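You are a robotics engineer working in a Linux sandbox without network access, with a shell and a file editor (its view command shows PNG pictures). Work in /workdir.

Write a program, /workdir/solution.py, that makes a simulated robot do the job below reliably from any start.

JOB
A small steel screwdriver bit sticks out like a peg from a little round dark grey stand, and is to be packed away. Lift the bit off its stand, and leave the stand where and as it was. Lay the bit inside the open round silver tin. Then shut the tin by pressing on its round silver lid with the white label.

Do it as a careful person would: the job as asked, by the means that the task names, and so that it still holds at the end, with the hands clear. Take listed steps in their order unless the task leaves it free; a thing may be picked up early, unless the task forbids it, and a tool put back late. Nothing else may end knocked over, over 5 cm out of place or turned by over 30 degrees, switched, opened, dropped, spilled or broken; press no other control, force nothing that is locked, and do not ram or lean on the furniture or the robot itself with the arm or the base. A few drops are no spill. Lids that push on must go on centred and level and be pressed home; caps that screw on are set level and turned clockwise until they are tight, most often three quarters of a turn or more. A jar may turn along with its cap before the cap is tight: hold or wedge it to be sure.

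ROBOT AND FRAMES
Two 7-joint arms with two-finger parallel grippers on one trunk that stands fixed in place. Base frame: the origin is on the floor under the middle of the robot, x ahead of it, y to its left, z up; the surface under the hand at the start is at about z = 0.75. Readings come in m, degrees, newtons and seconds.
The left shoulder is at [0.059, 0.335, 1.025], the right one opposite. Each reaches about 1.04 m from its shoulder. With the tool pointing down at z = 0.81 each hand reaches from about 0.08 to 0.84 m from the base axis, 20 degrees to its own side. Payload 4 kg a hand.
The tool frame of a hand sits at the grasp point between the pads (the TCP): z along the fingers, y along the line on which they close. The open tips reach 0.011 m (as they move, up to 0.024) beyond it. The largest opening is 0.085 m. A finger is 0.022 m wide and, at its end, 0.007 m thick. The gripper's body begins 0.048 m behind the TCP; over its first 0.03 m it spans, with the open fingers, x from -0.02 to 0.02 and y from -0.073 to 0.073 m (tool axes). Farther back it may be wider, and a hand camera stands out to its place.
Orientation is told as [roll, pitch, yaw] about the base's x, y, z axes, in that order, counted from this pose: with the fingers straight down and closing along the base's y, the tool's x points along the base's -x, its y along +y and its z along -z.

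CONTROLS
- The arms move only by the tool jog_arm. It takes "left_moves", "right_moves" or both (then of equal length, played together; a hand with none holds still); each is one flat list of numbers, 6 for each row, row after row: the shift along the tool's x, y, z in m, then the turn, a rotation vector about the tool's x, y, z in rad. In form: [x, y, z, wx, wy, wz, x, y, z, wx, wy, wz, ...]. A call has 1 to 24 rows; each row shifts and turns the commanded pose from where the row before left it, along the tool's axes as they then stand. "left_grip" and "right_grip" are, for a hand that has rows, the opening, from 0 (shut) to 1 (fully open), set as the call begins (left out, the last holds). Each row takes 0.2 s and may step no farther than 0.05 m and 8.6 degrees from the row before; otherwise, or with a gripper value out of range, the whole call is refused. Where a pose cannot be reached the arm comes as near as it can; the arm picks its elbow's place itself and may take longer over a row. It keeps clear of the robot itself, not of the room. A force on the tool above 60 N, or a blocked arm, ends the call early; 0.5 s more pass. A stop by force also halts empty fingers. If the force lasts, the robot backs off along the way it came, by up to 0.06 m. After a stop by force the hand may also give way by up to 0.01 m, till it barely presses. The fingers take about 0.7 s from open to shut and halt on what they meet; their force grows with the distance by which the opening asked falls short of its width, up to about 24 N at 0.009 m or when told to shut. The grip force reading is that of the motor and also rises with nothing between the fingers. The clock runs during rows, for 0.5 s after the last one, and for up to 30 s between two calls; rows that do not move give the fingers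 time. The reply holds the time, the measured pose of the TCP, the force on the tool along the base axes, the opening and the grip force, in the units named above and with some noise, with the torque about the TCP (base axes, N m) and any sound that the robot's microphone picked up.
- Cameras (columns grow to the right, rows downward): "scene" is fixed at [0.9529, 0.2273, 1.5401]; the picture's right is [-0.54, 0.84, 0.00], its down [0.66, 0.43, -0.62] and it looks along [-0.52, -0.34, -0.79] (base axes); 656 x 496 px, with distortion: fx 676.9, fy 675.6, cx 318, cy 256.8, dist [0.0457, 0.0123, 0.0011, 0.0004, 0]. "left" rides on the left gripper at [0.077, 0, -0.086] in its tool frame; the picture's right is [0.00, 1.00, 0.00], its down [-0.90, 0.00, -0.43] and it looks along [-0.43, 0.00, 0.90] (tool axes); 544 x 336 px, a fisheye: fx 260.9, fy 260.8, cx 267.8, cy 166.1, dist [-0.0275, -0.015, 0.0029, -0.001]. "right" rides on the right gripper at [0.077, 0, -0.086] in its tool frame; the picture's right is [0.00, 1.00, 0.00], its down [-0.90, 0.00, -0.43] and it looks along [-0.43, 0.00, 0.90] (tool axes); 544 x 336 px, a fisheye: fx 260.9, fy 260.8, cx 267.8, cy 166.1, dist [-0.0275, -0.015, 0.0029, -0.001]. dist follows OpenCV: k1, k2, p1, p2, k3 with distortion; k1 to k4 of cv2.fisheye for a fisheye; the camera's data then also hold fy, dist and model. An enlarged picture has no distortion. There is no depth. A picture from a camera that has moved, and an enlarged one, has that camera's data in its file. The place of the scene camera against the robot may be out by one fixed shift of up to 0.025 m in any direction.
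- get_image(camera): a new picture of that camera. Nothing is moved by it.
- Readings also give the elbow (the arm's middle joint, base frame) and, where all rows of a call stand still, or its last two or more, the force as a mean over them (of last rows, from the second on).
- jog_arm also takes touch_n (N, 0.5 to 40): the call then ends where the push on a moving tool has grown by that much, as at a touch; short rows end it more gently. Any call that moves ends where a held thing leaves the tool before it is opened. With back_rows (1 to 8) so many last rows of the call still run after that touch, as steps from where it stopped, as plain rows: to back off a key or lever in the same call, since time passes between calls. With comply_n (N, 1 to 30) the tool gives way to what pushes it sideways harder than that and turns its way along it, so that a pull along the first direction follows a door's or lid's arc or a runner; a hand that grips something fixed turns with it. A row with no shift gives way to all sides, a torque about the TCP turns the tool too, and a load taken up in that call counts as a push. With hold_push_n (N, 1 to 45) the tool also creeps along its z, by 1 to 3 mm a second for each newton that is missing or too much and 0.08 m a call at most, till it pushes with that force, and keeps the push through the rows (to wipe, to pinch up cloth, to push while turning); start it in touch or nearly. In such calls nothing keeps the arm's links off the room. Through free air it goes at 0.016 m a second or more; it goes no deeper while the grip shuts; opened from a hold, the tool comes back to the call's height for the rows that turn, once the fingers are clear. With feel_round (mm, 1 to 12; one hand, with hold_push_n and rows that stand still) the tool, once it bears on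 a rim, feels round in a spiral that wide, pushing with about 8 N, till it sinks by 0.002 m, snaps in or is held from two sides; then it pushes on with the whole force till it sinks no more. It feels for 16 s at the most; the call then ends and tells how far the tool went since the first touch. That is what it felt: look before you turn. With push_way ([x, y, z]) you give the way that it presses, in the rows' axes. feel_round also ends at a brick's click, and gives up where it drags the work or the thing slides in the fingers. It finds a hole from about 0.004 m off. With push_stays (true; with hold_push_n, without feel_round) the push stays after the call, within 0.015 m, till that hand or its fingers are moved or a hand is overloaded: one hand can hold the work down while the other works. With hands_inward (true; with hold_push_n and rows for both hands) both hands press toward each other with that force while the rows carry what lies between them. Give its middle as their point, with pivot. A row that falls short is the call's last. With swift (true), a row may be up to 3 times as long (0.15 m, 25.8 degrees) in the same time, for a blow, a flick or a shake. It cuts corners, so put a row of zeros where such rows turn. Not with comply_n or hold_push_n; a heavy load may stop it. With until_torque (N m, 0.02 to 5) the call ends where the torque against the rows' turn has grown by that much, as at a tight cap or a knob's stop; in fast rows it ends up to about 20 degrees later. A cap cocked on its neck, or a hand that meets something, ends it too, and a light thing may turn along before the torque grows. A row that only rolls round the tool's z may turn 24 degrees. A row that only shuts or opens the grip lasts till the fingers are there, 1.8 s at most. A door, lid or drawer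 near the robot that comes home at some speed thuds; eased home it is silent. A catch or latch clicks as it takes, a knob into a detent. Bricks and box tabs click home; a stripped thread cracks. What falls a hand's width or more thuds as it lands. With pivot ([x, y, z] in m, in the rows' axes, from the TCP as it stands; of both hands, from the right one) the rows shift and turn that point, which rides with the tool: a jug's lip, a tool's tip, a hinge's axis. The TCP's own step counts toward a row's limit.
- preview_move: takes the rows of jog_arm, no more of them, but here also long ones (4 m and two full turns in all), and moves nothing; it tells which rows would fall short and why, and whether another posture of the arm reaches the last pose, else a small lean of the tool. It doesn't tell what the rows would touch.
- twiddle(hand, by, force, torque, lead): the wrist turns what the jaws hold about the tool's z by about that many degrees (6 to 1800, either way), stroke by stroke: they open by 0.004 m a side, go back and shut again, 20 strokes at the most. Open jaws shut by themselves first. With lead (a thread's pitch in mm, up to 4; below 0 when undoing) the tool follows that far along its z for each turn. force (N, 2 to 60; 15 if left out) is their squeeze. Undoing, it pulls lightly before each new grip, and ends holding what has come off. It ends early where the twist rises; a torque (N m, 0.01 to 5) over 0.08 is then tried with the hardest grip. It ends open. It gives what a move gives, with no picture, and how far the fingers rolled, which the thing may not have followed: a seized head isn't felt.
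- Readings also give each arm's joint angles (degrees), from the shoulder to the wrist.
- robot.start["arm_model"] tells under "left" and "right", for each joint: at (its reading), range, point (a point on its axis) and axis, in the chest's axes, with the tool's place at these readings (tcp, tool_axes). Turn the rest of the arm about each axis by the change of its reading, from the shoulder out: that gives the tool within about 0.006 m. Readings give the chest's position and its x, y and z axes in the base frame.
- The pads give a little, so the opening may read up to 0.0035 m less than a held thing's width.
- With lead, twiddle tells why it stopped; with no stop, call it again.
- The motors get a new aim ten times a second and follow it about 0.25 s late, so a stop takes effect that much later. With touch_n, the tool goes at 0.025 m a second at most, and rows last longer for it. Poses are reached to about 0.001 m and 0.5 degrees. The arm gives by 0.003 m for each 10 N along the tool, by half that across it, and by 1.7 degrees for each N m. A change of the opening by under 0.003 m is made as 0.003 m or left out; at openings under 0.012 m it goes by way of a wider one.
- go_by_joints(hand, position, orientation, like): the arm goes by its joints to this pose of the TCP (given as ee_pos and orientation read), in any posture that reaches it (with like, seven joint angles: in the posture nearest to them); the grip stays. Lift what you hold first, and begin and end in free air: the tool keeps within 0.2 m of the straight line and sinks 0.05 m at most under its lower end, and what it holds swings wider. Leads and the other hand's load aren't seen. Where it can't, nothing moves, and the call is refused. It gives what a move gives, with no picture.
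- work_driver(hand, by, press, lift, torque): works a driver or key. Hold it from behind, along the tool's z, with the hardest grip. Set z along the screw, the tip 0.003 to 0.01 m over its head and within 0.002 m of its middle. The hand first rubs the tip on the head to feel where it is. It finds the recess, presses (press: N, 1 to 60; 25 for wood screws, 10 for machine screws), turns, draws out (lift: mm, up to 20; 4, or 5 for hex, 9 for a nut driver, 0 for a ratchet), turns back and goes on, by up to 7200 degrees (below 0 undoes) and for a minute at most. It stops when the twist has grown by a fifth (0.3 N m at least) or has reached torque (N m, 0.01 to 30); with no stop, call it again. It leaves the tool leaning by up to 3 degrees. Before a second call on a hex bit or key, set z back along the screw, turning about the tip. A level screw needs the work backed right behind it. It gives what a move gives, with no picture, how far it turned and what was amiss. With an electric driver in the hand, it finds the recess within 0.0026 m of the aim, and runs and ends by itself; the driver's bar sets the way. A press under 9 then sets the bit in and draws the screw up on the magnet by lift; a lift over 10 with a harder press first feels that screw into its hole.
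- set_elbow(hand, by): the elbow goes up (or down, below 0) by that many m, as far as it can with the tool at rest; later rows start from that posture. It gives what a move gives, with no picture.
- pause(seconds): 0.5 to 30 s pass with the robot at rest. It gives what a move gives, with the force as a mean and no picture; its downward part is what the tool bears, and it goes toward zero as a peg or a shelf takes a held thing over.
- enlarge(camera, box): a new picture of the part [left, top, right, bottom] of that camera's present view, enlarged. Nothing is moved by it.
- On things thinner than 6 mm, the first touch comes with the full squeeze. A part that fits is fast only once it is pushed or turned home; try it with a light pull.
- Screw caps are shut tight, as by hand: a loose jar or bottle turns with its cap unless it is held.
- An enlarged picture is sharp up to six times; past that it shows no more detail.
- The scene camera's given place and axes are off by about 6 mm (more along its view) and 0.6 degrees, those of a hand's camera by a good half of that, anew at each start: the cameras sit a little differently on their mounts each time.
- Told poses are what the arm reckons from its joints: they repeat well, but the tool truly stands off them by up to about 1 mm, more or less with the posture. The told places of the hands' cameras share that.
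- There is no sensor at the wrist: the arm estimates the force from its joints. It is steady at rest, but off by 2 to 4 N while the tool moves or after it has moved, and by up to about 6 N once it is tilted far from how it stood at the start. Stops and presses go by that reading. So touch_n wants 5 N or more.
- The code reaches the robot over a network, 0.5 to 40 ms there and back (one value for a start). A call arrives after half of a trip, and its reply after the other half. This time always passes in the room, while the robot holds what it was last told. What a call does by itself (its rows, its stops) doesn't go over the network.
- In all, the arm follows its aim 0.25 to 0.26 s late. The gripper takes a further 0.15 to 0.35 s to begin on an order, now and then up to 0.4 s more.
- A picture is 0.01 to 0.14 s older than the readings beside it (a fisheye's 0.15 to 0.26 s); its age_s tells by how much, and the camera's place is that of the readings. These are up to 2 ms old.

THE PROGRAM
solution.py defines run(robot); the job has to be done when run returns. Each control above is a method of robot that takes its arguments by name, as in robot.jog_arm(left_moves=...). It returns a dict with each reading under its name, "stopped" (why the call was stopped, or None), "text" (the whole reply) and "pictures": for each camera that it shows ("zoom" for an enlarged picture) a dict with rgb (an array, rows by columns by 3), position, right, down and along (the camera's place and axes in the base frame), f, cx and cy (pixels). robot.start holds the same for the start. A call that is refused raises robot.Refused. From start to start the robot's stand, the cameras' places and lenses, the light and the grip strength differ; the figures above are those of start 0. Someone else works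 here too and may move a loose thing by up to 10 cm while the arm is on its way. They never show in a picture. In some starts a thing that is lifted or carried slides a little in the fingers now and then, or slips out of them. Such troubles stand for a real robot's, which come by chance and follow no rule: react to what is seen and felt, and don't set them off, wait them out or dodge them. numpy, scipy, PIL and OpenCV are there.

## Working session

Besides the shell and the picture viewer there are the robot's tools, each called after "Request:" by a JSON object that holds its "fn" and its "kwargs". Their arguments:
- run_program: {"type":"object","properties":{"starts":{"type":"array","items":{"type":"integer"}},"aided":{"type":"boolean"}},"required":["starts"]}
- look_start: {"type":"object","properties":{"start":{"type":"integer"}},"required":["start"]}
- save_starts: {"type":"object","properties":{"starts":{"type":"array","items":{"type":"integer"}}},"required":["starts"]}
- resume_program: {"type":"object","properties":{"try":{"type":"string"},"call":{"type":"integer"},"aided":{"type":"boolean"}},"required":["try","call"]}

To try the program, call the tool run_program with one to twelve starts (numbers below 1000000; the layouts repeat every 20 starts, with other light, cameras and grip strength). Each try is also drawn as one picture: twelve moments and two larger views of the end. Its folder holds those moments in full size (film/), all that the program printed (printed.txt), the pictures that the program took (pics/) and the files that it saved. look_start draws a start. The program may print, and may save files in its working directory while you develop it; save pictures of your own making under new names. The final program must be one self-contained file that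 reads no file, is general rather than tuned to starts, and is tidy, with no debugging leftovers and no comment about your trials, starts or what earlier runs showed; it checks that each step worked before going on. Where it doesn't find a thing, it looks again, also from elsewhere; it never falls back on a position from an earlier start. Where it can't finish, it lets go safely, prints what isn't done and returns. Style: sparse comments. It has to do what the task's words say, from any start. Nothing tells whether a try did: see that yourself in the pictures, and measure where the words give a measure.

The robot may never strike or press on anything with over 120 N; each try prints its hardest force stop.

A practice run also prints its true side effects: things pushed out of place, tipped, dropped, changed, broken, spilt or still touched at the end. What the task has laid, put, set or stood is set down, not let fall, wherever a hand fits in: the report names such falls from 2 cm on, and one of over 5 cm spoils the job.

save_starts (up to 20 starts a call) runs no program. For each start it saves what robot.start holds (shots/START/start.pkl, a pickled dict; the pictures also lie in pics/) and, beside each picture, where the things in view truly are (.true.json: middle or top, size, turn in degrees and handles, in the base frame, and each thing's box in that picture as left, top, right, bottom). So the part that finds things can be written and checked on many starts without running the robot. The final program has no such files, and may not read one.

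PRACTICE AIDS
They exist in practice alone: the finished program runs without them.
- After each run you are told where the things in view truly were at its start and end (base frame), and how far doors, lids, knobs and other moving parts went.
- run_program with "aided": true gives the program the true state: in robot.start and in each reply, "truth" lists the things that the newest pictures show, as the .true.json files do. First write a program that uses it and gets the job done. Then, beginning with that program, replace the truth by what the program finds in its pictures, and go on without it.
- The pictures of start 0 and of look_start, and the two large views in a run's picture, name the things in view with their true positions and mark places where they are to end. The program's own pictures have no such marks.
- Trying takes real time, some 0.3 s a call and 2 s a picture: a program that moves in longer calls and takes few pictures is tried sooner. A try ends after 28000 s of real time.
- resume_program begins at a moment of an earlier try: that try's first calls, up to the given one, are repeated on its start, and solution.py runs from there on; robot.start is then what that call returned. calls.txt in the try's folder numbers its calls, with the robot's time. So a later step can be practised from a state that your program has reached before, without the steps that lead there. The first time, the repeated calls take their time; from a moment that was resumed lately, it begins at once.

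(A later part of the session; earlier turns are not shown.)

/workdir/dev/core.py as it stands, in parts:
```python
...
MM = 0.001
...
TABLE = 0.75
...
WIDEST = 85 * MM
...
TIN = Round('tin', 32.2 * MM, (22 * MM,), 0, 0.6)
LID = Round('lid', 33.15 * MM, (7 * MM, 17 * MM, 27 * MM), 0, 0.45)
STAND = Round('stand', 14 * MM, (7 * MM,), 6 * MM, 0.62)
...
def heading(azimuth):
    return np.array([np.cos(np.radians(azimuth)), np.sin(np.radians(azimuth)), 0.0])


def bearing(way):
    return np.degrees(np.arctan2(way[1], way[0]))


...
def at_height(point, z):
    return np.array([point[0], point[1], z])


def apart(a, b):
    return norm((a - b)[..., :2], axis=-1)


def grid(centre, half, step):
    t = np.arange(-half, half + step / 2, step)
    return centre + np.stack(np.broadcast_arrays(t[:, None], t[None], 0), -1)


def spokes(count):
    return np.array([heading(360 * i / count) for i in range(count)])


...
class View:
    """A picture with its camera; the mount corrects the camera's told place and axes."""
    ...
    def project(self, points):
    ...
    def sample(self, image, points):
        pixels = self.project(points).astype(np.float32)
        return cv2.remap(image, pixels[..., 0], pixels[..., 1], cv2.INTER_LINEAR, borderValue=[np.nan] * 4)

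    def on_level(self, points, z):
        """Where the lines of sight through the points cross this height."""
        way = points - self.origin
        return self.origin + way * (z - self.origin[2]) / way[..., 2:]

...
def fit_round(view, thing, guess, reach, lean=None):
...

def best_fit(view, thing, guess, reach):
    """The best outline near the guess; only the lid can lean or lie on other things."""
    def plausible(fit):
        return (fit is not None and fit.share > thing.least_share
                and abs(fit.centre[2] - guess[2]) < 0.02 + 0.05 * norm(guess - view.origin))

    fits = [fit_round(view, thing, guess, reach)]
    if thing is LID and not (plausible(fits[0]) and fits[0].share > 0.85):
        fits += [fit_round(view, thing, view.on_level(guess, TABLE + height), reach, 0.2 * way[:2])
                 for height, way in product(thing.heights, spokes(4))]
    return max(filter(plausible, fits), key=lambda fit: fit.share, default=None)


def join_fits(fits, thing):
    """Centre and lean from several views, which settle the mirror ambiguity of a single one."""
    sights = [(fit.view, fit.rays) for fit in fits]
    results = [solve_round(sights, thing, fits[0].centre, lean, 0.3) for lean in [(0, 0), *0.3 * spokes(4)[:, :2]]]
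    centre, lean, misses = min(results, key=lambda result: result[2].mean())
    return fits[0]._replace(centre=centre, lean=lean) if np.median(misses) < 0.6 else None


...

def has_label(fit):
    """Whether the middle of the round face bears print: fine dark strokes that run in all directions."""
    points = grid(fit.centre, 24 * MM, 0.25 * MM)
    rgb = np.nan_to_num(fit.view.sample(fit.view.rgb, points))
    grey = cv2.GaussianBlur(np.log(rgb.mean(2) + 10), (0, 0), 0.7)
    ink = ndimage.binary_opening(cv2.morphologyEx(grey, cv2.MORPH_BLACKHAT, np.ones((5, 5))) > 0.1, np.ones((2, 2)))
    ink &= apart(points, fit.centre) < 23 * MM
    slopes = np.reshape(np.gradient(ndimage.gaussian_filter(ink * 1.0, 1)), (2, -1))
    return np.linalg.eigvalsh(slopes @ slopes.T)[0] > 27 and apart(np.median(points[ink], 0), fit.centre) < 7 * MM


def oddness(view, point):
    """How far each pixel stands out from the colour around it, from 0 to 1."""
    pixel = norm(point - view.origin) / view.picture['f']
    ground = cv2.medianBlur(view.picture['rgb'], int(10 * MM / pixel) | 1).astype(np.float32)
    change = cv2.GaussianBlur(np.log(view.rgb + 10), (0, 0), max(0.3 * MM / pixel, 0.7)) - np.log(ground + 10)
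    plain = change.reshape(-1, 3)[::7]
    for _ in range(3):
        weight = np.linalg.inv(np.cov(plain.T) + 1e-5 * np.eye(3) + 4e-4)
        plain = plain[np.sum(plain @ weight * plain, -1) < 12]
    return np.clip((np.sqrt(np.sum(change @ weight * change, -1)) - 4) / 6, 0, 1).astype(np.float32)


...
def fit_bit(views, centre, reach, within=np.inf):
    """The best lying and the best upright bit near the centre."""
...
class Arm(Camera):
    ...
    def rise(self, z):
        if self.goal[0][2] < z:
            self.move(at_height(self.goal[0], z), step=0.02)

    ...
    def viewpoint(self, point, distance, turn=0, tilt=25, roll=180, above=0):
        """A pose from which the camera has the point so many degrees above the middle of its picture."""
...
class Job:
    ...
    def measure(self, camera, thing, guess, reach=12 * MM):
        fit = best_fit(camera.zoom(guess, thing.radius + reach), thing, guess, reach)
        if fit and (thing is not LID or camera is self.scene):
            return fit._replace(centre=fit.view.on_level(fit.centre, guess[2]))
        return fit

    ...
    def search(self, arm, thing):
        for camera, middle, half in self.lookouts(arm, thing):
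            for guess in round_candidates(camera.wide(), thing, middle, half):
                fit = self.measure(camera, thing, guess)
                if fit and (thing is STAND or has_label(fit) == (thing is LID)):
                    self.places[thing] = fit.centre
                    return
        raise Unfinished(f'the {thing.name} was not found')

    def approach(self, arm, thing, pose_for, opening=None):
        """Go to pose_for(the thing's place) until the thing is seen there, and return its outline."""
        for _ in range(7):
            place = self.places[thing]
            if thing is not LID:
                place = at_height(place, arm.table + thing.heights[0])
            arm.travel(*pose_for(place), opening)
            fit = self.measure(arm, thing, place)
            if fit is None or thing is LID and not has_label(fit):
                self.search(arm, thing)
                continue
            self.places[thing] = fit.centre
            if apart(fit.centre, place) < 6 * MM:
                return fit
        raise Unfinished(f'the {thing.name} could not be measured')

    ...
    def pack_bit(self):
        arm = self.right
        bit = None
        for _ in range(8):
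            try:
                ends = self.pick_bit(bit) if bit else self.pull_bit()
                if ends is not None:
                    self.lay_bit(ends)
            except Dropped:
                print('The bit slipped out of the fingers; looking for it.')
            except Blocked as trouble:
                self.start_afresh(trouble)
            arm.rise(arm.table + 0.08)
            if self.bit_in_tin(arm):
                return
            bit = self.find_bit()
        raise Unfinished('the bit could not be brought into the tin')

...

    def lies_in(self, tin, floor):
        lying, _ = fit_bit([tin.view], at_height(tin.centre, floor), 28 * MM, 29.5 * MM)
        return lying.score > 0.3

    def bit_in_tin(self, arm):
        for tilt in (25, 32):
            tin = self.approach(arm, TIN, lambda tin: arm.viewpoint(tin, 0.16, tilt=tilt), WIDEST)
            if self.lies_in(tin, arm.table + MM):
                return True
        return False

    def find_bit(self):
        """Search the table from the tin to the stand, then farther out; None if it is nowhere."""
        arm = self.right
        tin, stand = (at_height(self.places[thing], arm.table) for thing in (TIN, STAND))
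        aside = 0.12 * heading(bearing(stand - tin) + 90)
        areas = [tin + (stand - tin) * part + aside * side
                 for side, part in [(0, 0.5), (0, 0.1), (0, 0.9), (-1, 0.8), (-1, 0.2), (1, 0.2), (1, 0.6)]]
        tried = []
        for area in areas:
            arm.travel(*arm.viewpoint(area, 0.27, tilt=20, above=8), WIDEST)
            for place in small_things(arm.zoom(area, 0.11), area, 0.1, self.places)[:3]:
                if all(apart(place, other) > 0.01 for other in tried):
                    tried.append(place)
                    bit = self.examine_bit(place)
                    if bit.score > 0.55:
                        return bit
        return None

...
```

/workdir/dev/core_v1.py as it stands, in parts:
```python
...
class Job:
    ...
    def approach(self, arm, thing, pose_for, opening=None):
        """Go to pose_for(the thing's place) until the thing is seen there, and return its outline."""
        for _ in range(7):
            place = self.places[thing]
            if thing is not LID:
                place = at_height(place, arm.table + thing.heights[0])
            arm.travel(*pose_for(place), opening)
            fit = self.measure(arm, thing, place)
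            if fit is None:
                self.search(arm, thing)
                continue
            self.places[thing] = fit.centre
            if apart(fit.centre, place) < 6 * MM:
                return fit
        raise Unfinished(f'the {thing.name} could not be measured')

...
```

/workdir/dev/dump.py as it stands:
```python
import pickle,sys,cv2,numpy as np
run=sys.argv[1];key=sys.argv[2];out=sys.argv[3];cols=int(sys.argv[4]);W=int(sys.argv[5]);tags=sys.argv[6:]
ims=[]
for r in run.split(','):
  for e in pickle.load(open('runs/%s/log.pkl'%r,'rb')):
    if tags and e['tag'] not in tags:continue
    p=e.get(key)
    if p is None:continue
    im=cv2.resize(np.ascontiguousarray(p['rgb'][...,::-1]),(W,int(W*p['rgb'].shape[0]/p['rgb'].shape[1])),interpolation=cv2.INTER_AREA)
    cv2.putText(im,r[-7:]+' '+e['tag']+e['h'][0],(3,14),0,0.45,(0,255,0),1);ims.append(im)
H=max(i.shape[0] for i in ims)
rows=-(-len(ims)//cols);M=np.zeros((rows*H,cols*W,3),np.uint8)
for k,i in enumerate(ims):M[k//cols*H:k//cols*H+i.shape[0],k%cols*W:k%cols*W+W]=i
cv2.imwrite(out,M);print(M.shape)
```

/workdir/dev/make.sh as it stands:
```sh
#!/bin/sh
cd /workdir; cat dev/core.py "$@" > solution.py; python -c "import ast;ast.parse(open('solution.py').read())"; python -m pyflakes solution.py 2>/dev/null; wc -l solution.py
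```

```bash
cd /workdir && awk '/^< pick_lid/{f=1} f' runs/021_start2/say.txt | grep -v '^  #' | cut -c1-230 | head -50; python - <<'E'
import pickle
L=pickle.load(open('/workdir/runs/021_start2/log.pkl','rb'))
print([(i,e['tag'],e['h'][0]) for i,e in enumerate(L)][20:45])
E
```

```text
< pick_lid . Fit([0.589  0.1808 0.7572] lean [-0.5  0.2] share 0.95) = True 0.1s pic 22
< measure . left lid [0.6221 0.0774 0.7668] = Fit([0.6296 0.0705 0.7671] lean [0. 0.] share 0.70) 0.3s pic 24
< has_label Fit([0.6296 0.0705 0.7671] lean [0. 0.] share 0.70) = False 0.0s pic 24
> search . left lid
< round_candidates . lid [0.6221 0.0774 0.7668] 0.16 = [[0.6301 0.0694 0.767 ], [0.5701 0.2374 0.757 ], [0.6621 0.1154 0.757 ], [ 0.4621 -0.0046  0.777 ]] 0.0s pic 25
< measure . left lid [0.6301 0.0694 0.767 ] = Fit([0.6296 0.0705 0.7672] lean [0. 0.] share 0.70) 0.3s pic 26
< has_label Fit([0.6296 0.0705 0.7672] lean [0. 0.] share 0.70) = False 0.0s pic 26
< measure . left lid [0.5701 0.2374 0.757 ] = None 0.4s pic 27
< measure . left lid [0.6621 0.1154 0.757 ] = None 0.3s pic 28
< measure . left lid [ 0.4621 -0.0046  0.777 ] = None 0.4s pic 29
< round_candidates . lid [0.6221 0.0774 0.7668] 0.16 = [[0.6321 0.0694 0.767 ], [0.6621 0.1154 0.757 ], [0.6561 0.1534 0.777 ], [0.4761 0.0294 0.757 ]] 0.0s pic 30
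< measure . left lid [0.6321 0.0694 0.767 ] = Fit([0.6311 0.07   0.7662] lean [0. 0.] share 0.70) 0.2s pic 31
< has_label Fit([0.6311 0.07   0.7662] lean [0. 0.] share 0.70) = False 0.0s pic 31
< measure . left lid [0.6621 0.1154 0.757 ] = None 0.3s pic 32
< measure . left lid [0.6561 0.1534 0.777 ] = None 0.3s pic 33
< measure . left lid [0.4761 0.0294 0.757 ] = None 0.4s pic 34
< round_candidates . lid [0.65 0.   0.75] 0.5 = [[0.608 0.07  0.777], [0.39  0.296 0.757], [0.404 0.282 0.777], [0.628 0.118 0.757]] 0.3s pic 35
< measure . scene lid [0.608 0.07  0.777] = Fit([0.6083 0.0698 0.777 ] lean [ 1.3 -0.7] share 0.69) 0.2s pic 36
< has_label Fit([0.6083 0.0698 0.777 ] lean [ 1.3 -0.7] share 0.69) = False 0.0s pic 36
< measure . scene lid [0.39  0.296 0.757] = None 0.4s pic 37
< measure . scene lid [0.404 0.282 0.777] = None 0.4s pic 38
< measure . scene lid [0.628 0.118 0.757] = None 0.3s pic 39
< round_candidates . lid [0.5  0.2  0.75] 0.25 = [[0.634 0.068 0.767], [0.66  0.116 0.767], [0.436 0.384 0.757], [0.446 0.36  0.777]] 0.1s pic 40
< measure . left lid [0.634 0.068 0.767] = Fit([0.6336 0.067  0.7644] lean [0. 0.] share 0.69) 0.2s pic 41
< has_label Fit([0.6336 0.067  0.7644] lean [0. 0.] share 0.69) = False 0.0s pic 41
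< measure . left lid [0.66  0.116 0.767] = None 0.4s pic 42
< measure . left lid [0.436 0.384 0.757] = None 0.4s pic 43
< measure . left lid [0.446 0.36  0.777] = None 0.4s pic 44
< round_candidates . lid [0.5  0.   0.75] 0.25 = [[0.628 0.07  0.777], [0.664 0.118 0.757], [0.666 0.156 0.757], [ 0.368 -0.25   0.767]] 0.1s pic 45
< measure . left lid [0.628 0.07  0.777] = Fit([0.6334 0.0724 0.7653] lean [0. 0.] share 0.70) 0.2s pic 46
< has_label Fit([0.6334 0.0724 0.7653] lean [0. 0.] share 0.70) = False 0.0s pic 46
< measure . left lid [0.664 0.118 0.757] = None 0.3s pic 47
< measure . left lid [0.666 0.156 0.757] = None 0.3s pic 48
< measure . left lid [ 0.368 -0.25   0.767] = None 0.3s pic 49
< round_candidates . lid [ 0.5  -0.2   0.75] 0.25 = [[ 0.546 -0.034  0.757], [ 0.362 -0.4    0.757], [0.544 0.008 0.757], [0.552 0.046 0.777]] 0.1s pic 50
< measure . left lid [ 0.546 -0.034  0.757] = None 0.5s pic 51
< measure . left lid [ 0.362 -0.4    0.757] = None 0.3s pic 52
< measure . left lid [0.544 0.008 0.757] = None 0.4s pic 53
< measure . left lid [0.552 0.046 0.777] = None 0.3s pic 54
< round_candidates . lid [0.75 0.2  0.75] 0.25 = [[0.626 0.064 0.757], [ 0.934 -0.028  0.757], [0.656 0.114 0.757], [ 0.894 -0.048  0.777]] 0.1s pic 55
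< measure . left lid [0.626 0.064 0.757] = None 0.3s pic 56
< measure . left lid [ 0.934 -0.028  0.757] = None 0.3s pic 57
< measure . left lid [0.656 0.114 0.757] = None 0.4s pic 58
< measure . left lid [ 0.894 -0.048  0.777] = None 0.3s pic 59
< round_candidates . lid [0.75 0.   0.75] 0.25 = [[0.632 0.07  0.777], [ 0.6   -0.078  0.757], [ 0.902 -0.062  0.757], [ 0.936 -0.06   0.757]] 0.1s pic 60
< measure . left lid [0.632 0.07  0.777] = Fit([0.6269 0.0731 0.7633] lean [0. 0.] share 0.70) 0.2s pic 61
< has_label Fit([0.6269 0.0731 0.7633] lean [0. 0.] share 0.70) = False 0.0s pic 61
< measure . left lid [ 0.6   -0.078  0.757] = None 0.5s pic 62
< measure . left lid [ 0.902 -0.062  0.757] = None 0.4s pic 63
< measure . left lid [ 0.936 -0.06   0.757] = None 0.3s pic 64
[(20, '67', 'l'), (21, '71', 'l'), (22, '77', 'l'), (23, '87', 'l'), (24, '94', 'l'), (25, '95', 'l'), (26, '96', 'l'), (27, '97', 'l'), (28, '98', 'l'), (29, '99', 'l'), (30, '103', 'l'), (31, '104', 'l'), (32, '105', 'l'), (33, '106', 'l'), (34, '107', 'l'), (35, '108', 's'), (36, '109', 's'), (37, '110', 's'), (38, '111', 's'), (39, '112', 's'), (40, '118', 'l'), (41, '119', 'l'), (42, '120', 'l'), (43, '121', 'l'), (44, '122', 'l')]
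```

```bash
cd /workdir && python dev/dump.py 021_start2 zoom /tmp/m.png 3 500 94 95 103 109 118 123
```

```text
(1000, 1500, 3)
```

View /tmp/m.png

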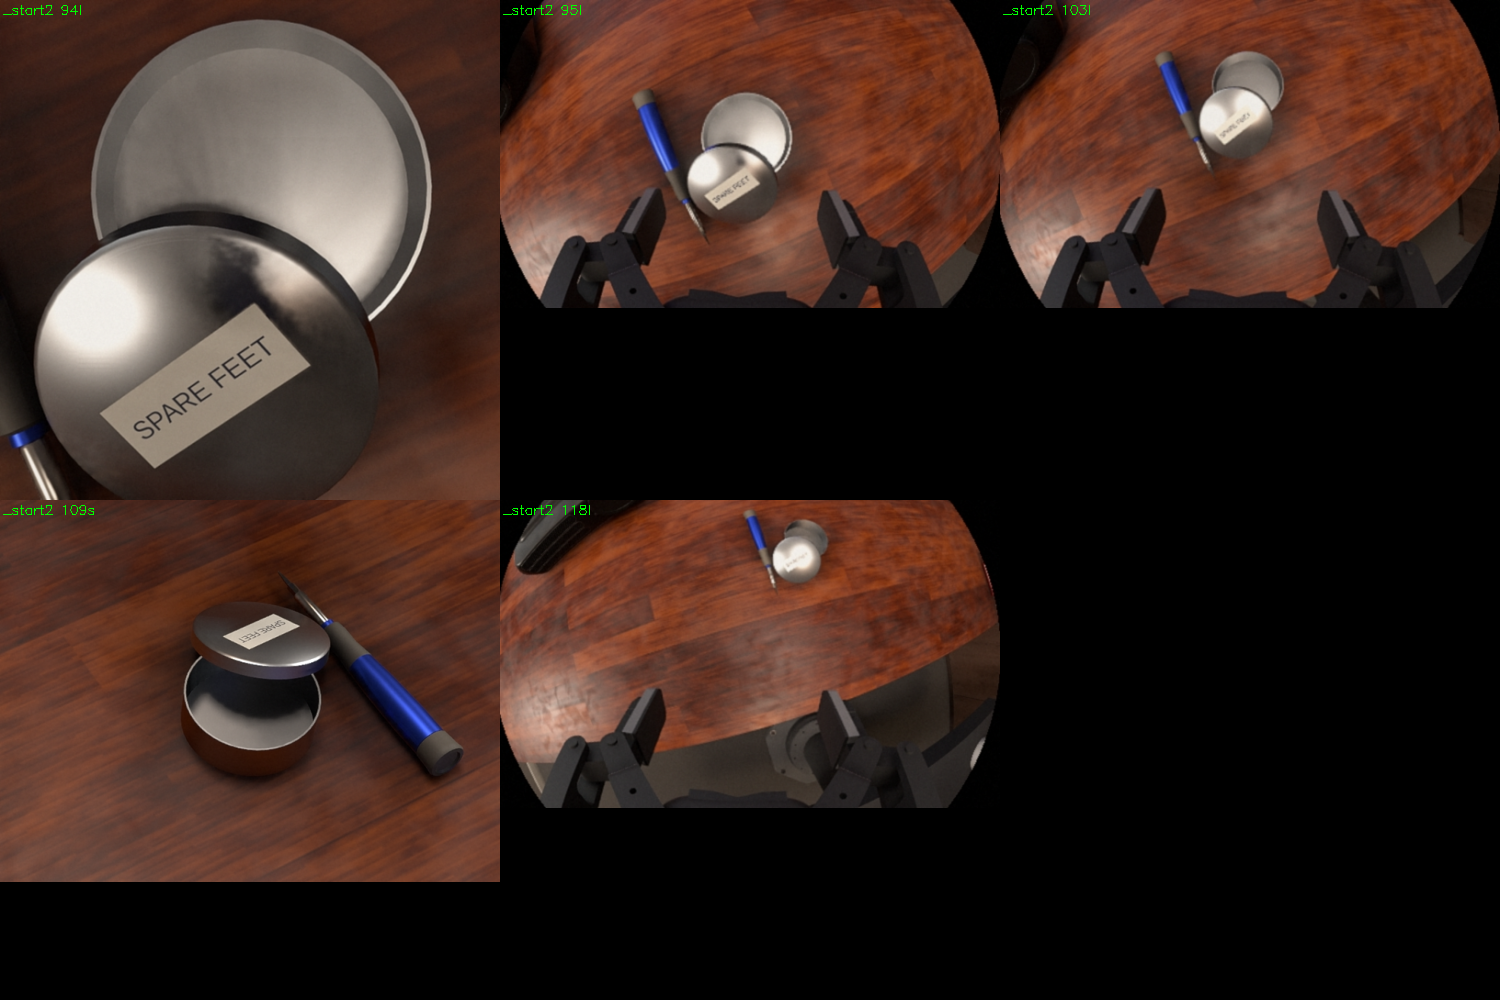

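```bash
cd /workdir && cp dev/core.py dev/core_v2.py && python - <<'E'
s=open('dev/core.py').read()
def rep(a,b,n=1):
    global s
    assert s.count(a)==n,(s.count(a),a)
    s=s.replace(a,b)
a=s.index('def has_label(fit):');b=s.index('def oddness(')
s=s[:a]+s[b:]
a=s.index('def best_fit(');b=s.index('def join_fits(')
s=s[:a]+'''def find_label(view, centre, half):
    """The middle of the print near the centre, or None; print is fine dark strokes that cross."""
    points = grid(centre, half, 0.25 * MM)
    grey = cv2.GaussianBlur(np.log(np.nan_to_num(view.sample(view.rgb, points), nan=255).mean(2) + 10), (0, 0), 0.7)
    ink = ndimage.binary_opening(cv2.morphologyEx(grey, cv2.MORPH_BLACKHAT, np.ones((5, 5))) > 0.1, np.ones((2, 2)))
    x, y = np.gradient(ndimage.gaussian_filter(ink * 1.0, 1))
    xx, yy, xy = (cv2.blur(part, (21, 21)) for part in (x * x, y * y, x * y))
    crossed = (xx + yy) / 2 - np.hypot((xx - yy) / 2, xy)
    crossed *= crossed > 0.004
    middle = points.reshape(-1, 3)[cv2.blur(crossed, (121, 121)).argmax()]
    for _ in range(3):
        weights = crossed * (apart(points, middle) < 21 * MM)
        if weights.sum() < 22:
            return None
        middle = np.tensordot(weights, points) / weights.sum()
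    return middle


def best_fit(view, thing, guess, reach):
    """The best outline near the guess; only the lid has a label, and only the lid can lean."""
    label = None if thing is STAND else find_label(view, guess, reach + 24 * MM)
    if thing is LID:
        if label is None:
            return None
        guess, reach = label, 6 * MM

    def plausible(fit):
        if fit is None or fit.share < thing.least_share:
            return False
        labelled = label is not None and apart(view.on_level(fit.centre, label[2]), label) < 8 * MM
        return labelled == (thing is LID) and abs(fit.centre[2] - guess[2]) < 0.02 + 0.05 * norm(guess - view.origin)

    fits = [fit_round(view, thing, guess, reach)]
    if thing is LID and not (plausible(fits[0]) and fits[0].share > 0.85):
        fits += [fit_round(view, thing, view.on_level(guess, TABLE + height), reach, 0.2 * way[:2])
                 for height, way in product(thing.heights, spokes(4))]
    return max(filter(plausible, fits), key=lambda fit: fit.share, default=None)


'''+s[b:]
rep('''                fit = self.measure(camera, thing, guess)
                if fit and (thing is STAND or has_label(fit) == (thing is LID)):
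''','''                fit = self.measure(camera, thing, guess, 45 * MM if thing is LID else 12 * MM)
                if fit:
''')
rep("if fit is None or thing is LID and not has_label(fit):","if fit is None:")
open('dev/core.py','w').write(s)
h=open('dev/hooks.py').read().replace('has_label ','');open('dev/hooks.py','w').write(h)
E
cat > dev/t_label2.py <<'E'
import pickle,glob,sys,os,time
sys.path.insert(0,'dev')
import core
from core import *
np.set_printoptions(precision=1,suppress=True,linewidth=200)
src=open('dev/core.py').read()
rng=np.random.default_rng(0)
st={'lid':[],'tin':[]};bad=[]
for r in sorted(glob.glob(sys.argv[1])):
    for e in pickle.load(open(r+'/log.pkl','rb')):
        p=e['zoom']
        if p.get('model'): continue
        v=View(p,np.zeros(6));T=e['truth']
        if 'tin lid' not in T or 'spares tin' not in T: continue
        L=np.array(T['tin lid']['centre'])+[0,0,.004];N=np.array(T['spares tin']['centre'])+[0,0,.011]
        c=np.array(p['rgb'].shape[1::-1])/2
        dl,dn=norm(v.project(L)-c),norm(v.project(N)-c)
        if dl<c[0]*0.5:
            g=L+rng.uniform(-6,6,3)*MM
            lab=find_label(v,g,0.036 if e['h']!='scene' else 0.069);f=best_fit(v,LID,g,12*MM if e['h']!='scene' else 45*MM)
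            if f is None: bad.append(('nolid',r[5:],e['tag'],e['h'],T['tin lid']['tilt'],lab is not None))
            else: st['lid'].append((apart(v.on_level(f.centre,lab[2]),lab)*1e3,f.share*100,apart(v.on_level(f.centre,L[2]),L)*1e3))
            if apart(L,N)>0.06 and best_fit(v,TIN,L,12*MM): bad.append(('lid as tin',r[5:],e['tag']))
        if dn<c[0]*0.5 and apart(L,N)>0.06:
            f=best_fit(v,TIN,N,20*MM if e['h']=='scene' else 12*MM)
            if f is None: bad.append(('notin',r[5:],e['tag'],e['h']))
            else: st['tin'].append((find_label(v,N,0.036) is not None,f.share*100))
for k,v in st.items(): print(k,len(v));print(np.percentile(np.array(v,float),[0,5,50,95,100],axis=0).T)
print(*bad,sep='\n')
E
time python dev/t_label2.py 'runs/02[1]_*' ; python dev/t_label2.py 'runs/01[7]_*'
```

```text
lid 82
[[  0.3   0.4   0.8   2.7   4.8]
 [ 59.6  69.6  92.5 100.  100. ]
 [  0.8   1.    3.2   8.8  25.1]]
tin 46
[[  0.    0.    0.    0.    0. ]
 [ 95.4  98.  100.  100.  100. ]]
('nolid', '021_start1', '179', 'scene', 24, False)
('nolid', '021_start1', '180', 'scene', 24, True)
('nolid', '021_start2', '109', 'scene', 24, True)
('nolid', '021_start2', '112', 'scene', 24, True)
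('nolid', '021_start2', '138', 'left', 24, False)
('nolid', '021_start2', '143', 'left', 24, False)
lid 63
[[  0.3   0.5   1.    2.6   3.4]
 [ 57.1  68.5 100.  100.  100. ]
 [  1.9   2.5   4.8  16.4  36.4]]
tin 121
[[  0.    0.    0.    0.    1. ]
 [ 72.9  84.6 100.  100.  100. ]]
('notin', '017_start31', '11', 'scene')
('notin', '017_start31', '14', 'scene')
real	0m21.047s
user	0m21.826s
sys	0m0.497s
```

```bash
cd /workdir && grep -v '^  #' runs/017_start31/say.txt | head -20 | cut -c1-200; python dev/dump.py 017_start31 zoom /tmp/m.png 4 400 10 11 12 13 14 15 16 17 18 19 20 21; python - <<'E'
import pickle,sys
sys.path.insert(0,'dev')
from core import *
for e in pickle.load(open('runs/017_start31/log.pkl','rb')):
    if e['tag'] in('11','14'):
        v=View(e['zoom'],np.zeros(6));N=np.array(e['truth']['spares tin']['centre'])+[0,0,.011]
        f=fit_round(v,TIN,N,20*MM);print(N,f and (f.centre,f.share),find_label(v,N,0.044))
E
```

```text
> search . left tin
< round_candidates . tin [0.65 0.   0.75] 0.5 = [[0.616 0.14  0.772], [0.648 0.042 0.772], [ 0.916 -0.064  0.772], [0.93  0.112 0.772]] 0.1s pic 3
< measure . scene tin [0.616 0.14  0.772] = Fit([0.6169 0.1396 0.772 ] lean [0. 0.] share 0.84) 0.0s pic 4
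< has_label Fit([0.6169 0.1396 0.772 ] lean [0. 0.] share 0.84) = True 0.0s pic 4
< measure . scene tin [0.648 0.042 0.772] = Fit([0.648  0.0423 0.772 ] lean [0. 0.] share 1.00) 0.0s pic 5
< has_label Fit([0.648  0.0423 0.772 ] lean [0. 0.] share 1.00) = False 0.0s pic 5
< search . left tin = None 0.2s pic 5
> search . left lid
< round_candidates . lid [0.65 0.   0.75] 0.5 = [[0.614 0.144 0.767], [0.642 0.052 0.757], [ 0.916 -0.066  0.777], [0.678 0.118 0.767]] 0.2s pic 6
< measure . scene lid [0.614 0.144 0.767] = Fit([0.6146 0.1433 0.767 ] lean [-0.4  0.9] share 1.00) 0.3s pic 7
< has_label Fit([0.6146 0.1433 0.767 ] lean [-0.4  0.9] share 1.00) = True 0.0s pic 7
< search . left lid = None 0.5s pic 7
> search . right stand
< round_candidates . stand [0.65 0.   0.75] 0.5 = [[0.688 0.106 0.757], [ 0.842 -0.128  0.757], [0.662 0.106 0.757], [0.992 0.168 0.757], [0.912 0.132 0.757], [0.626 0.168 0.757], [0.986 0.1   0.757],
< measure . scene stand [0.688 0.106 0.757] = None 0.0s pic 9
< measure . scene stand [ 0.842 -0.128  0.757] = Fit([ 0.8416 -0.1279  0.757 ] lean [0. 0.] share 0.93) 0.0s pic 10
< search . right stand = None 0.2s pic 10
> calibrate . left
< measure . left tin [0.648  0.0423 0.772 ] = None 0.0s pic 11
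> search . left tin
(1200, 1600, 3)
[0.63  0.07  0.772] None None
[0.63  0.07  0.772] None None
```

View /tmp/m.png

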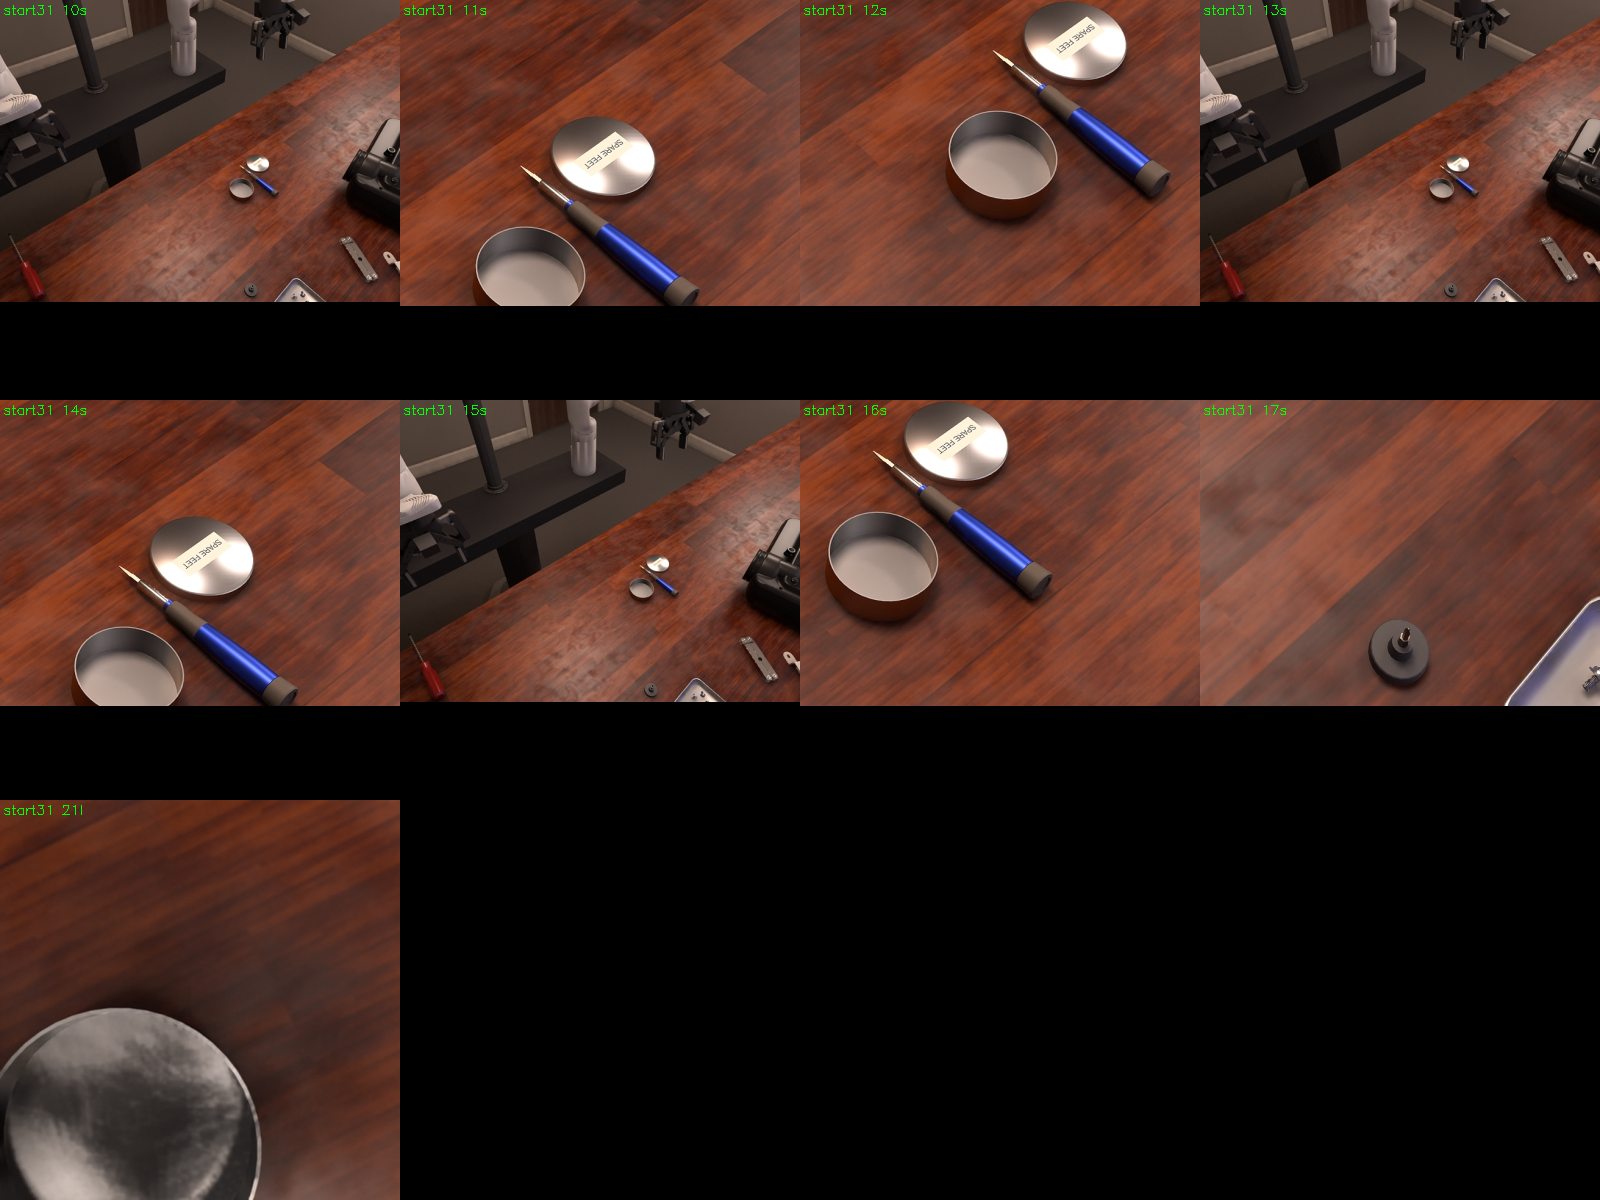

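```bash
cd /workdir && python - <<'E'
import pickle,sys
sys.path.insert(0,'dev')
from core import *
res=pickle.load(open('/tmp/faces.pkl','rb'))
points=grid(np.zeros(3),24*MM,0.25*MM)
def stat(rgb,th):
    grey=cv2.GaussianBlur(np.log(rgb.mean(2)+10),(0,0),0.7)
    ink = ndimage.binary_opening(cv2.morphologyEx(grey, cv2.MORPH_BLACKHAT, np.ones((5, 5))) > 0.1, np.ones((2, 2)))
    x, y = np.gradient(ndimage.gaussian_filter(ink * 1.0, 1))
    xx, yy, xy = (cv2.blur(part, (21, 21)) for part in (x * x, y * y, x * y))
    crossed = (xx + yy) / 2 - np.hypot((xx - yy) / 2, xy)
    crossed*=crossed>th
    return crossed[norm(points,axis=2)<21*MM].sum()
for th in (0.002,0.004,0.006):
  for k,v in res.items():
    print(th,k,np.percentile([stat(x[0],th) for x in v],[0,2,10,50,90,98,100]).round(1))
E
dev/make.sh dev/hooks.py dev/t_drop.py
```

```text
0.002 lid [33.3 45.3 46.5 47.6 49.9 51.7 53.6]
0.002 tin [0.  0.  0.  0.  0.  0.6 1.2]
0.002 tinbit [0.  0.  0.5 2.3 3.6 4.6 5.7]
0.004 lid [28.5 43.2 44.4 45.4 47.2 48.2 50. ]
0.004 tin [0.  0.  0.  0.  0.  0.  0.6]
0.004 tinbit [0.  0.  0.  0.3 1.1 2.  2.1]
0.006 lid [24.7 40.1 41.2 42.2 44.2 45.1 46.8]
0.006 tin [0. 0. 0. 0. 0. 0. 0.]
0.006 tinbit [0.  0.  0.  0.  0.  0.3 0.5]
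1059 solution.py
```

Request:
{"fn": "run_program", "kwargs": {"starts": [2,4,5,6], "aided": true}}

```text
start 2: the program ran to its end; ended at 206 s after 244 calls; force stops 0; side effects: none; picture: runs/022_start2/film.png
truly, at the start (base frame, m): bit stand middle [0.825, -0.1, 0.758], turned -90.0 degrees; spares tin middle [0.63, 0.07, 0.761], turned -90.0 degrees; tin lid middle [0.59, 0.18, 0.754], turned -90.0 degrees; precision screwdriver middle [0.64, 0.134, 0.757], turned 83.0 degrees; cross-head screwdriver middle [0.454, -0.45, 0.761], turned -90.0 degrees; lens cap middle [0.783, 0.317, 0.822], turned -78.0 degrees; video lead plug middle [0.77, -0.271, 0.755], turned 0.0 degrees; focus ring middle [0.792, 0.319, 0.822], turned to 20.0 degrees (shut 0.0, open 120.0); tilt foot middle [0.826, 0.394, 0.857], turned -78.0 degrees; rubber foot middle [0.88, 0.305, 0.868], turned -78.0 degrees
truly, at the end (base frame, m): bit stand middle [0.825, -0.1, 0.758], turned -90.0 degrees; cross bit middle [0.825, -0.1, 0.771], turned -90.0 degrees; spares tin middle [0.63, 0.069, 0.761], turned -90.0 degrees; cross-head screwdriver middle [0.454, -0.45, 0.761], turned -90.0 degrees; flat bit middle [0.575, 0.134, 0.755], turned 82.0 degrees; precision screwdriver middle [0.64, 0.134, 0.757], turned 82.0 degrees; lens cap middle [0.783, 0.317, 0.822], turned -78.0 degrees; focus ring middle [0.792, 0.319, 0.822], turned to 20.0 degrees (shut 0.0, open 120.0); tin lid middle [0.63, 0.069, 0.77], turned -116.0 degrees; tilt foot middle [0.826, 0.394, 0.857], turned -78.0 degrees; video lead plug middle [0.77, -0.271, 0.755], turned 0.0 degrees
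truly, parts that move: focus ring turns from 0 (shut) to 120 (open) degrees: 20 at the start, 20 to 20 on the way, 20 at the end; outer pliers handle turns from 0 (shut) to 172 (open) degrees: -0 at the start, -0 to -0 on the way, -0 at the end; inner pliers handle turns from 0 (shut) to 172 (open) degrees: -0 at the start, -0 to -0 on the way, -0 at the end; pliers jaw turns from 0 (shut) to 25 (open) degrees: 0 at the start, 0 to 0 on the way, 0 at the end
  pick Fit([0.5891 0.1808 0.7569] lean [0.  0.3] share 0.95) true [0.59, 0.18, 0.754] 0 True 0.0676
  dropped at 0.018 0.0 -> [0.603, 0.096, 0.767] 24 tin [0.63, 0.07, 0.761] 0
The lid slipped out of the fingers; looking for it.
  pick Fit([0.6018 0.0978 0.7699] lean [-17.2  16. ] share 0.75) true [0.603, 0.096, 0.767] 24 True 0.0676
  dropped at 0.039 -0.002 -> [0.602, 0.101, 0.771] 16 tin [0.63, 0.069, 0.761] 0
The lid slipped out of the fingers; looking for it.
  pick Fit([0.6006 0.1019 0.7737] lean [-12.5  10. ] share 0.67) true [0.602, 0.101, 0.771] 16 True 0.0687
  dropped at 0.066 0.002 -> [0.584, 0.119, 0.76] 10 tin [0.63, 0.069, 0.761] 0
The lid slipped out of the fingers; looking for it.
  pick Fit([0.5829 0.1198 0.763 ] lean [-9.2 -5.2] share 0.95) true [0.584, 0.119, 0.76] 10 True 0.0687
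The bit lies in the tin and the lid is pressed home.

start 4: the program ran to its end; ended at 203 s after 247 calls; force stops 0; side effects: none; picture: runs/022_start4/film.png
truly, at the start (base frame, m): bit stand middle [0.875, -0.15, 0.758], turned -90.0 degrees; cross bit middle [0.875, -0.15, 0.771], turned -90.0 degrees; spares tin middle [0.68, 0.02, 0.761], turned -90.0 degrees; tin lid middle [0.64, 0.13, 0.754], turned -90.0 degrees; precision screwdriver middle [0.69, 0.084, 0.757], turned 83.0 degrees; lens cap middle [0.833, 0.267, 0.822], turned -78.0 degrees; focus ring middle [0.842, 0.269, 0.822], turned to 20.0 degrees (shut 0.0, open 120.0); tilt foot middle [0.876, 0.344, 0.857], turned -77.0 degrees; rubber foot middle [0.93, 0.255, 0.868], turned -78.0 degrees
truly, at the end (base frame, m): bit stand middle [0.875, -0.15, 0.758], turned -90.0 degrees; cross bit middle [0.875, -0.15, 0.771], turned -90.0 degrees; spares tin middle [0.682, 0.02, 0.761], turned -90.0 degrees; cross-head screwdriver middle [0.504, -0.5, 0.761], turned -90.0 degrees; flat bit middle [0.625, 0.084, 0.755], turned 82.0 degrees; lens cap middle [0.833, 0.267, 0.822], turned -78.0 degrees; precision screwdriver middle [0.69, 0.084, 0.757], turned 82.0 degrees; focus ring middle [0.842, 0.269, 0.822], turned to 20.0 degrees (shut 0.0, open 120.0); video lead plug middle [0.82, -0.32, 0.755], turned 0.0 degrees; tilt foot middle [0.876, 0.344, 0.857], turned -77.0 degrees; tin lid middle [0.682, 0.02, 0.77], turned -152.0 degrees
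truly, parts that move: focus ring turns from 0 (shut) to 120 (open) degrees: 20 at the start, 20 to 20 on the way, 20 at the end; outer pliers handle turns from 0 (shut) to 172 (open) degrees: -0 at the start, -0 to -0 on the way, -0 at the end; inner pliers handle turns from 0 (shut) to 172 (open) degrees: -0 at the start, -0 to -0 on the way, -0 at the end; pliers jaw turns from 0 (shut) to 25 (open) degrees: 0 at the start, 0 to 0 on the way, 0 at the end
  pick Fit([0.6409 0.1307 0.7567] lean [-0.9  0.3] share 0.94) true [0.64, 0.13, 0.754] 0 True 0.0689
  dropped at 0.015 0.003 -> [0.666, 0.029, 0.773] 14 tin [0.68, 0.02, 0.761] 0
The lid slipped out of the fingers; looking for it.
  pick Fit([0.6666 0.0302 0.7761] lean [-13.4   6.2] share 0.68) true [0.666, 0.029, 0.773] 14 True 0.0689
  dropped at 0.03 0.0 -> [0.661, 0.046, 0.769] 27 tin [0.681, 0.021, 0.761] 0
The lid slipped out of the fingers; looking for it.
  pick Fit([0.6609 0.0474 0.7717] lean [-17.7  20.1] share 0.72) true [0.661, 0.046, 0.769] 27 True 0.0689
  dropped at 0.082 0.002 -> [0.626, 0.084, 0.76] 10 tin [0.681, 0.021, 0.761] 0
The lid slipped out of the fingers; looking for it.
  pick Fit([0.6263 0.0842 0.763 ] lean [-10.    0.3] share 0.93) true [0.626, 0.084, 0.76] 10 True 0.0681
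The bit lies in the tin and the lid is pressed home.

start 5: the program ran to its end; ended at 212 s after 257 calls; force stops 0; side effects: none; picture: runs/022_start5/film.png
truly, at the start (base frame, m): bit stand middle [0.825, -0.1, 0.758], turned -90.0 degrees; cross bit middle [0.825, -0.1, 0.771], turned -90.0 degrees; spares tin middle [0.63, 0.07, 0.761], turned -90.0 degrees; tin lid middle [0.59, 0.18, 0.754], turned -90.0 degrees; cross-head screwdriver middle [0.454, -0.45, 0.761], turned -90.0 degrees; precision screwdriver middle [0.64, 0.134, 0.757], turned 83.0 degrees; lens cap middle [0.783, 0.317, 0.822], turned -78.0 degrees; focus ring middle [0.792, 0.319, 0.822], turned to 20.0 degrees (shut 0.0, open 120.0); tilt foot middle [0.826, 0.394, 0.857], turned -78.0 degrees
truly, at the end (base frame, m): bit stand middle [0.825, -0.1, 0.758], turned -90.0 degrees; cross bit middle [0.825, -0.1, 0.771], turned -90.0 degrees; spares tin middle [0.629, 0.065, 0.761], turned -90.0 degrees; cross-head screwdriver middle [0.454, -0.45, 0.761], turned -90.0 degrees; flat bit middle [0.576, 0.135, 0.755], turned 82.0 degrees; precision screwdriver middle [0.64, 0.134, 0.757], turned 82.0 degrees; lens cap middle [0.783, 0.317, 0.822], turned -78.0 degrees; focus ring middle [0.792, 0.319, 0.822], turned to 20.0 degrees (shut 0.0, open 120.0); tin lid middle [0.629, 0.065, 0.77], turned -123.0 degrees; video lead plug middle [0.77, -0.271, 0.755], turned 0.0 degrees
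truly, parts that move: focus ring turns from 0 (shut) to 120 (open) degrees: 20 at the start, 20 to 20 on the way, 20 at the end; outer pliers handle turns from 0 (shut) to 172 (open) degrees: -0 at the start, -0 to -0 on the way, -0 at the end; inner pliers handle turns from 0 (shut) to 172 (open) degrees: -0 at the start, -0 to -0 on the way, -0 at the end; pliers jaw turns from 0 (shut) to 25 (open) degrees: 0 at the start, 0 to 0 on the way, 0 at the end
  pick Fit([0.5895 0.1789 0.7567] lean [0.4 0.1] share 0.94) true [0.59, 0.18, 0.754] 0 True 0.0688
  dropped at 0.054 0.002 -> [0.591, 0.11, 0.768] 15 tin [0.63, 0.07, 0.761] 0
The lid slipped out of the fingers; looking for it.
  pick Fit([0.59   0.1098 0.7713] lean [-10.   11.4] share 0.87) true [0.591, 0.11, 0.768] 15 True 0.0688
  dropped at 0.067 0.003 -> [0.582, 0.118, 0.76] 10 tin [0.629, 0.07, 0.761] 0
The lid slipped out of the fingers; looking for it.
  pick Fit([0.5813 0.1164 0.7627] lean [-8.8 -6.2] share 0.97) true [0.582, 0.118, 0.76] 10 True 0.0684
  dropped at 0.021 0.0 -> [0.607, 0.097, 0.768] 25 tin [0.629, 0.069, 0.761] 0
The lid slipped out of the fingers; looking for it.
  pick Fit([0.6062 0.0964 0.7705] lean [-16.   19.3] share 0.77) true [0.607, 0.097, 0.768] 25 True 0.0684
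The bit lies in the tin and the lid is pressed home.

start 6: the program ran to its end; ended at 210 s after 247 calls; force stops 0; side effects: none; picture: runs/022_start6/film.png
truly, at the start (base frame, m): bit stand middle [0.775, -0.15, 0.758], turned -90.0 degrees; spares tin middle [0.58, 0.02, 0.761], turned -90.0 degrees; tin lid middle [0.54, 0.13, 0.754], turned -90.0 degrees; lens cap middle [0.733, 0.267, 0.822], turned -78.0 degrees; precision screwdriver middle [0.59, 0.084, 0.757], turned 83.0 degrees; focus ring middle [0.742, 0.269, 0.822], turned to 20.0 degrees (shut 0.0, open 120.0); tilt foot middle [0.776, 0.344, 0.857], turned -78.0 degrees; rubber foot middle [0.83, 0.255, 0.868], turned -78.0 degrees; cross-head screwdriver middle [0.404, -0.5, 0.761], turned -90.0 degrees
truly, at the end (base frame, m): bit stand middle [0.775, -0.15, 0.758], turned -90.0 degrees; cross bit middle [0.775, -0.15, 0.771], turned -90.0 degrees; spares tin middle [0.581, 0.019, 0.761], turned -89.0 degrees; cross-head screwdriver middle [0.404, -0.5, 0.761], turned -90.0 degrees; lens cap middle [0.733, 0.267, 0.822], turned -78.0 degrees; focus ring middle [0.742, 0.269, 0.822], turned to 20.0 degrees (shut 0.0, open 120.0); flat bit middle [0.525, 0.085, 0.755], turned 82.0 degrees; tilt foot middle [0.776, 0.344, 0.857], turned -78.0 degrees; video lead plug middle [0.72, -0.321, 0.755], turned 0.0 degrees; precision screwdriver middle [0.59, 0.084, 0.757], turned 82.0 degrees; tin lid middle [0.581, 0.019, 0.77], turned -96.0 degrees; rubber foot middle [0.83, 0.255, 0.868], turned -78.0 degrees; video lead middle [0.806, -0.445, 0.753]
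truly, parts that move: focus ring turns from 0 (shut) to 120 (open) degrees: 20 at the start, 20 to 20 on the way, 20 at the end; outer pliers handle turns from 0 (shut) to 172 (open) degrees: -0 at the start, -0 to -0 on the way, -0 at the end; inner pliers handle turns from 0 (shut) to 172 (open) degrees: -0 at the start, -0 to -0 on the way, -0 at the end; pliers jaw turns from 0 (shut) to 25 (open) degrees: 0 at the start, 0 to 0 on the way, 0 at the end
  pick Fit([0.5402 0.1291 0.7566] lean [0.3 0.2] share 0.93) true [0.54, 0.13, 0.754] 0 True 0.0688
  dropped at 0.07 0.002 -> [0.535, 0.077, 0.76] 10 tin [0.58, 0.02, 0.761] 0
The lid slipped out of the fingers; looking for it.
  pick Fit([0.5355 0.0765 0.7621] lean [-9.7 -0.7] share 0.93) true [0.535, 0.077, 0.76] 10 True 0.068
  dropped at 0.041 0.002 -> [0.552, 0.056, 0.77] 13 tin [0.58, 0.02, 0.761] 0
The lid slipped out of the fingers; looking for it.
  pick Fit([0.552  0.0551 0.7731] lean [-8.1 10.9] share 0.76) true [0.552, 0.056, 0.77] 13 True 0.0672
  dropped at 0.02 -0.002 -> [0.565, 0.047, 0.77] 25 tin [0.58, 0.019, 0.761] 0
The lid slipped out of the fingers; looking for it.
  pick Fit([0.565  0.0465 0.7716] lean [-13.7  19.9] share 0.80) true [0.565, 0.047, 0.77] 25 True 0.0688
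The bit lies in the tin and the lid is pressed home.
```

```bash
cd /workdir && python - <<'E'
s=open('dev/core.py').read()
def rep(a,b,n=1):
    global s
    assert s.count(a)==n,(s.count(a),a)
    s=s.replace(a,b)
rep("if weights.sum() < 22:","if weights.sum() < 15:")
rep('''            arm.rise(arm.table + 0.08)
            if self.bit_in_tin(arm):
                return
            bit = self.find_bit()
''','''            last_held = at_height(arm.position, arm.table)
            arm.rise(arm.table + 0.08)
            if self.bit_in_tin():
                return
            bit = self.find_bit(last_held)
''')
a=s.index('    def lies_in(');b=s.index('        tried = []')
s=s[:a]+'''    def bit_in_tin(self):
        arm = self.right
        for tilt in (25, 32):
            tin = self.approach(arm, TIN, lambda tin: arm.viewpoint(tin, 0.16, tilt=tilt), WIDEST)
            lying, _ = fit_bit([tin.view], at_height(tin.centre, arm.table + MM), 28 * MM, 29.5 * MM)
            if lying.score > 0.3:
                return True
        return False

    def find_bit(self, last_held):
        """Search where the bit was last held, then from the tin to the stand; None if it is nowhere."""
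        arm = self.right
        tin, stand = (at_height(self.places[thing], arm.table) for thing in (TIN, STAND))
        aside = 0.12 * heading(bearing(stand - tin) + 90)
        steps = (0, 0.1), (0, 0.5), (0, 0.9), (-1, 0.8), (-1, 0.2), (1, 0.2), (1, 0.6)
        areas = [last_held] + [tin + (stand - tin) * part + aside * side for side, part in steps]
'''+s[b:]
open('dev/core.py','w').write(s)
E
dev/make.sh dev/hooks.py
```

```text
1033 solution.py
```

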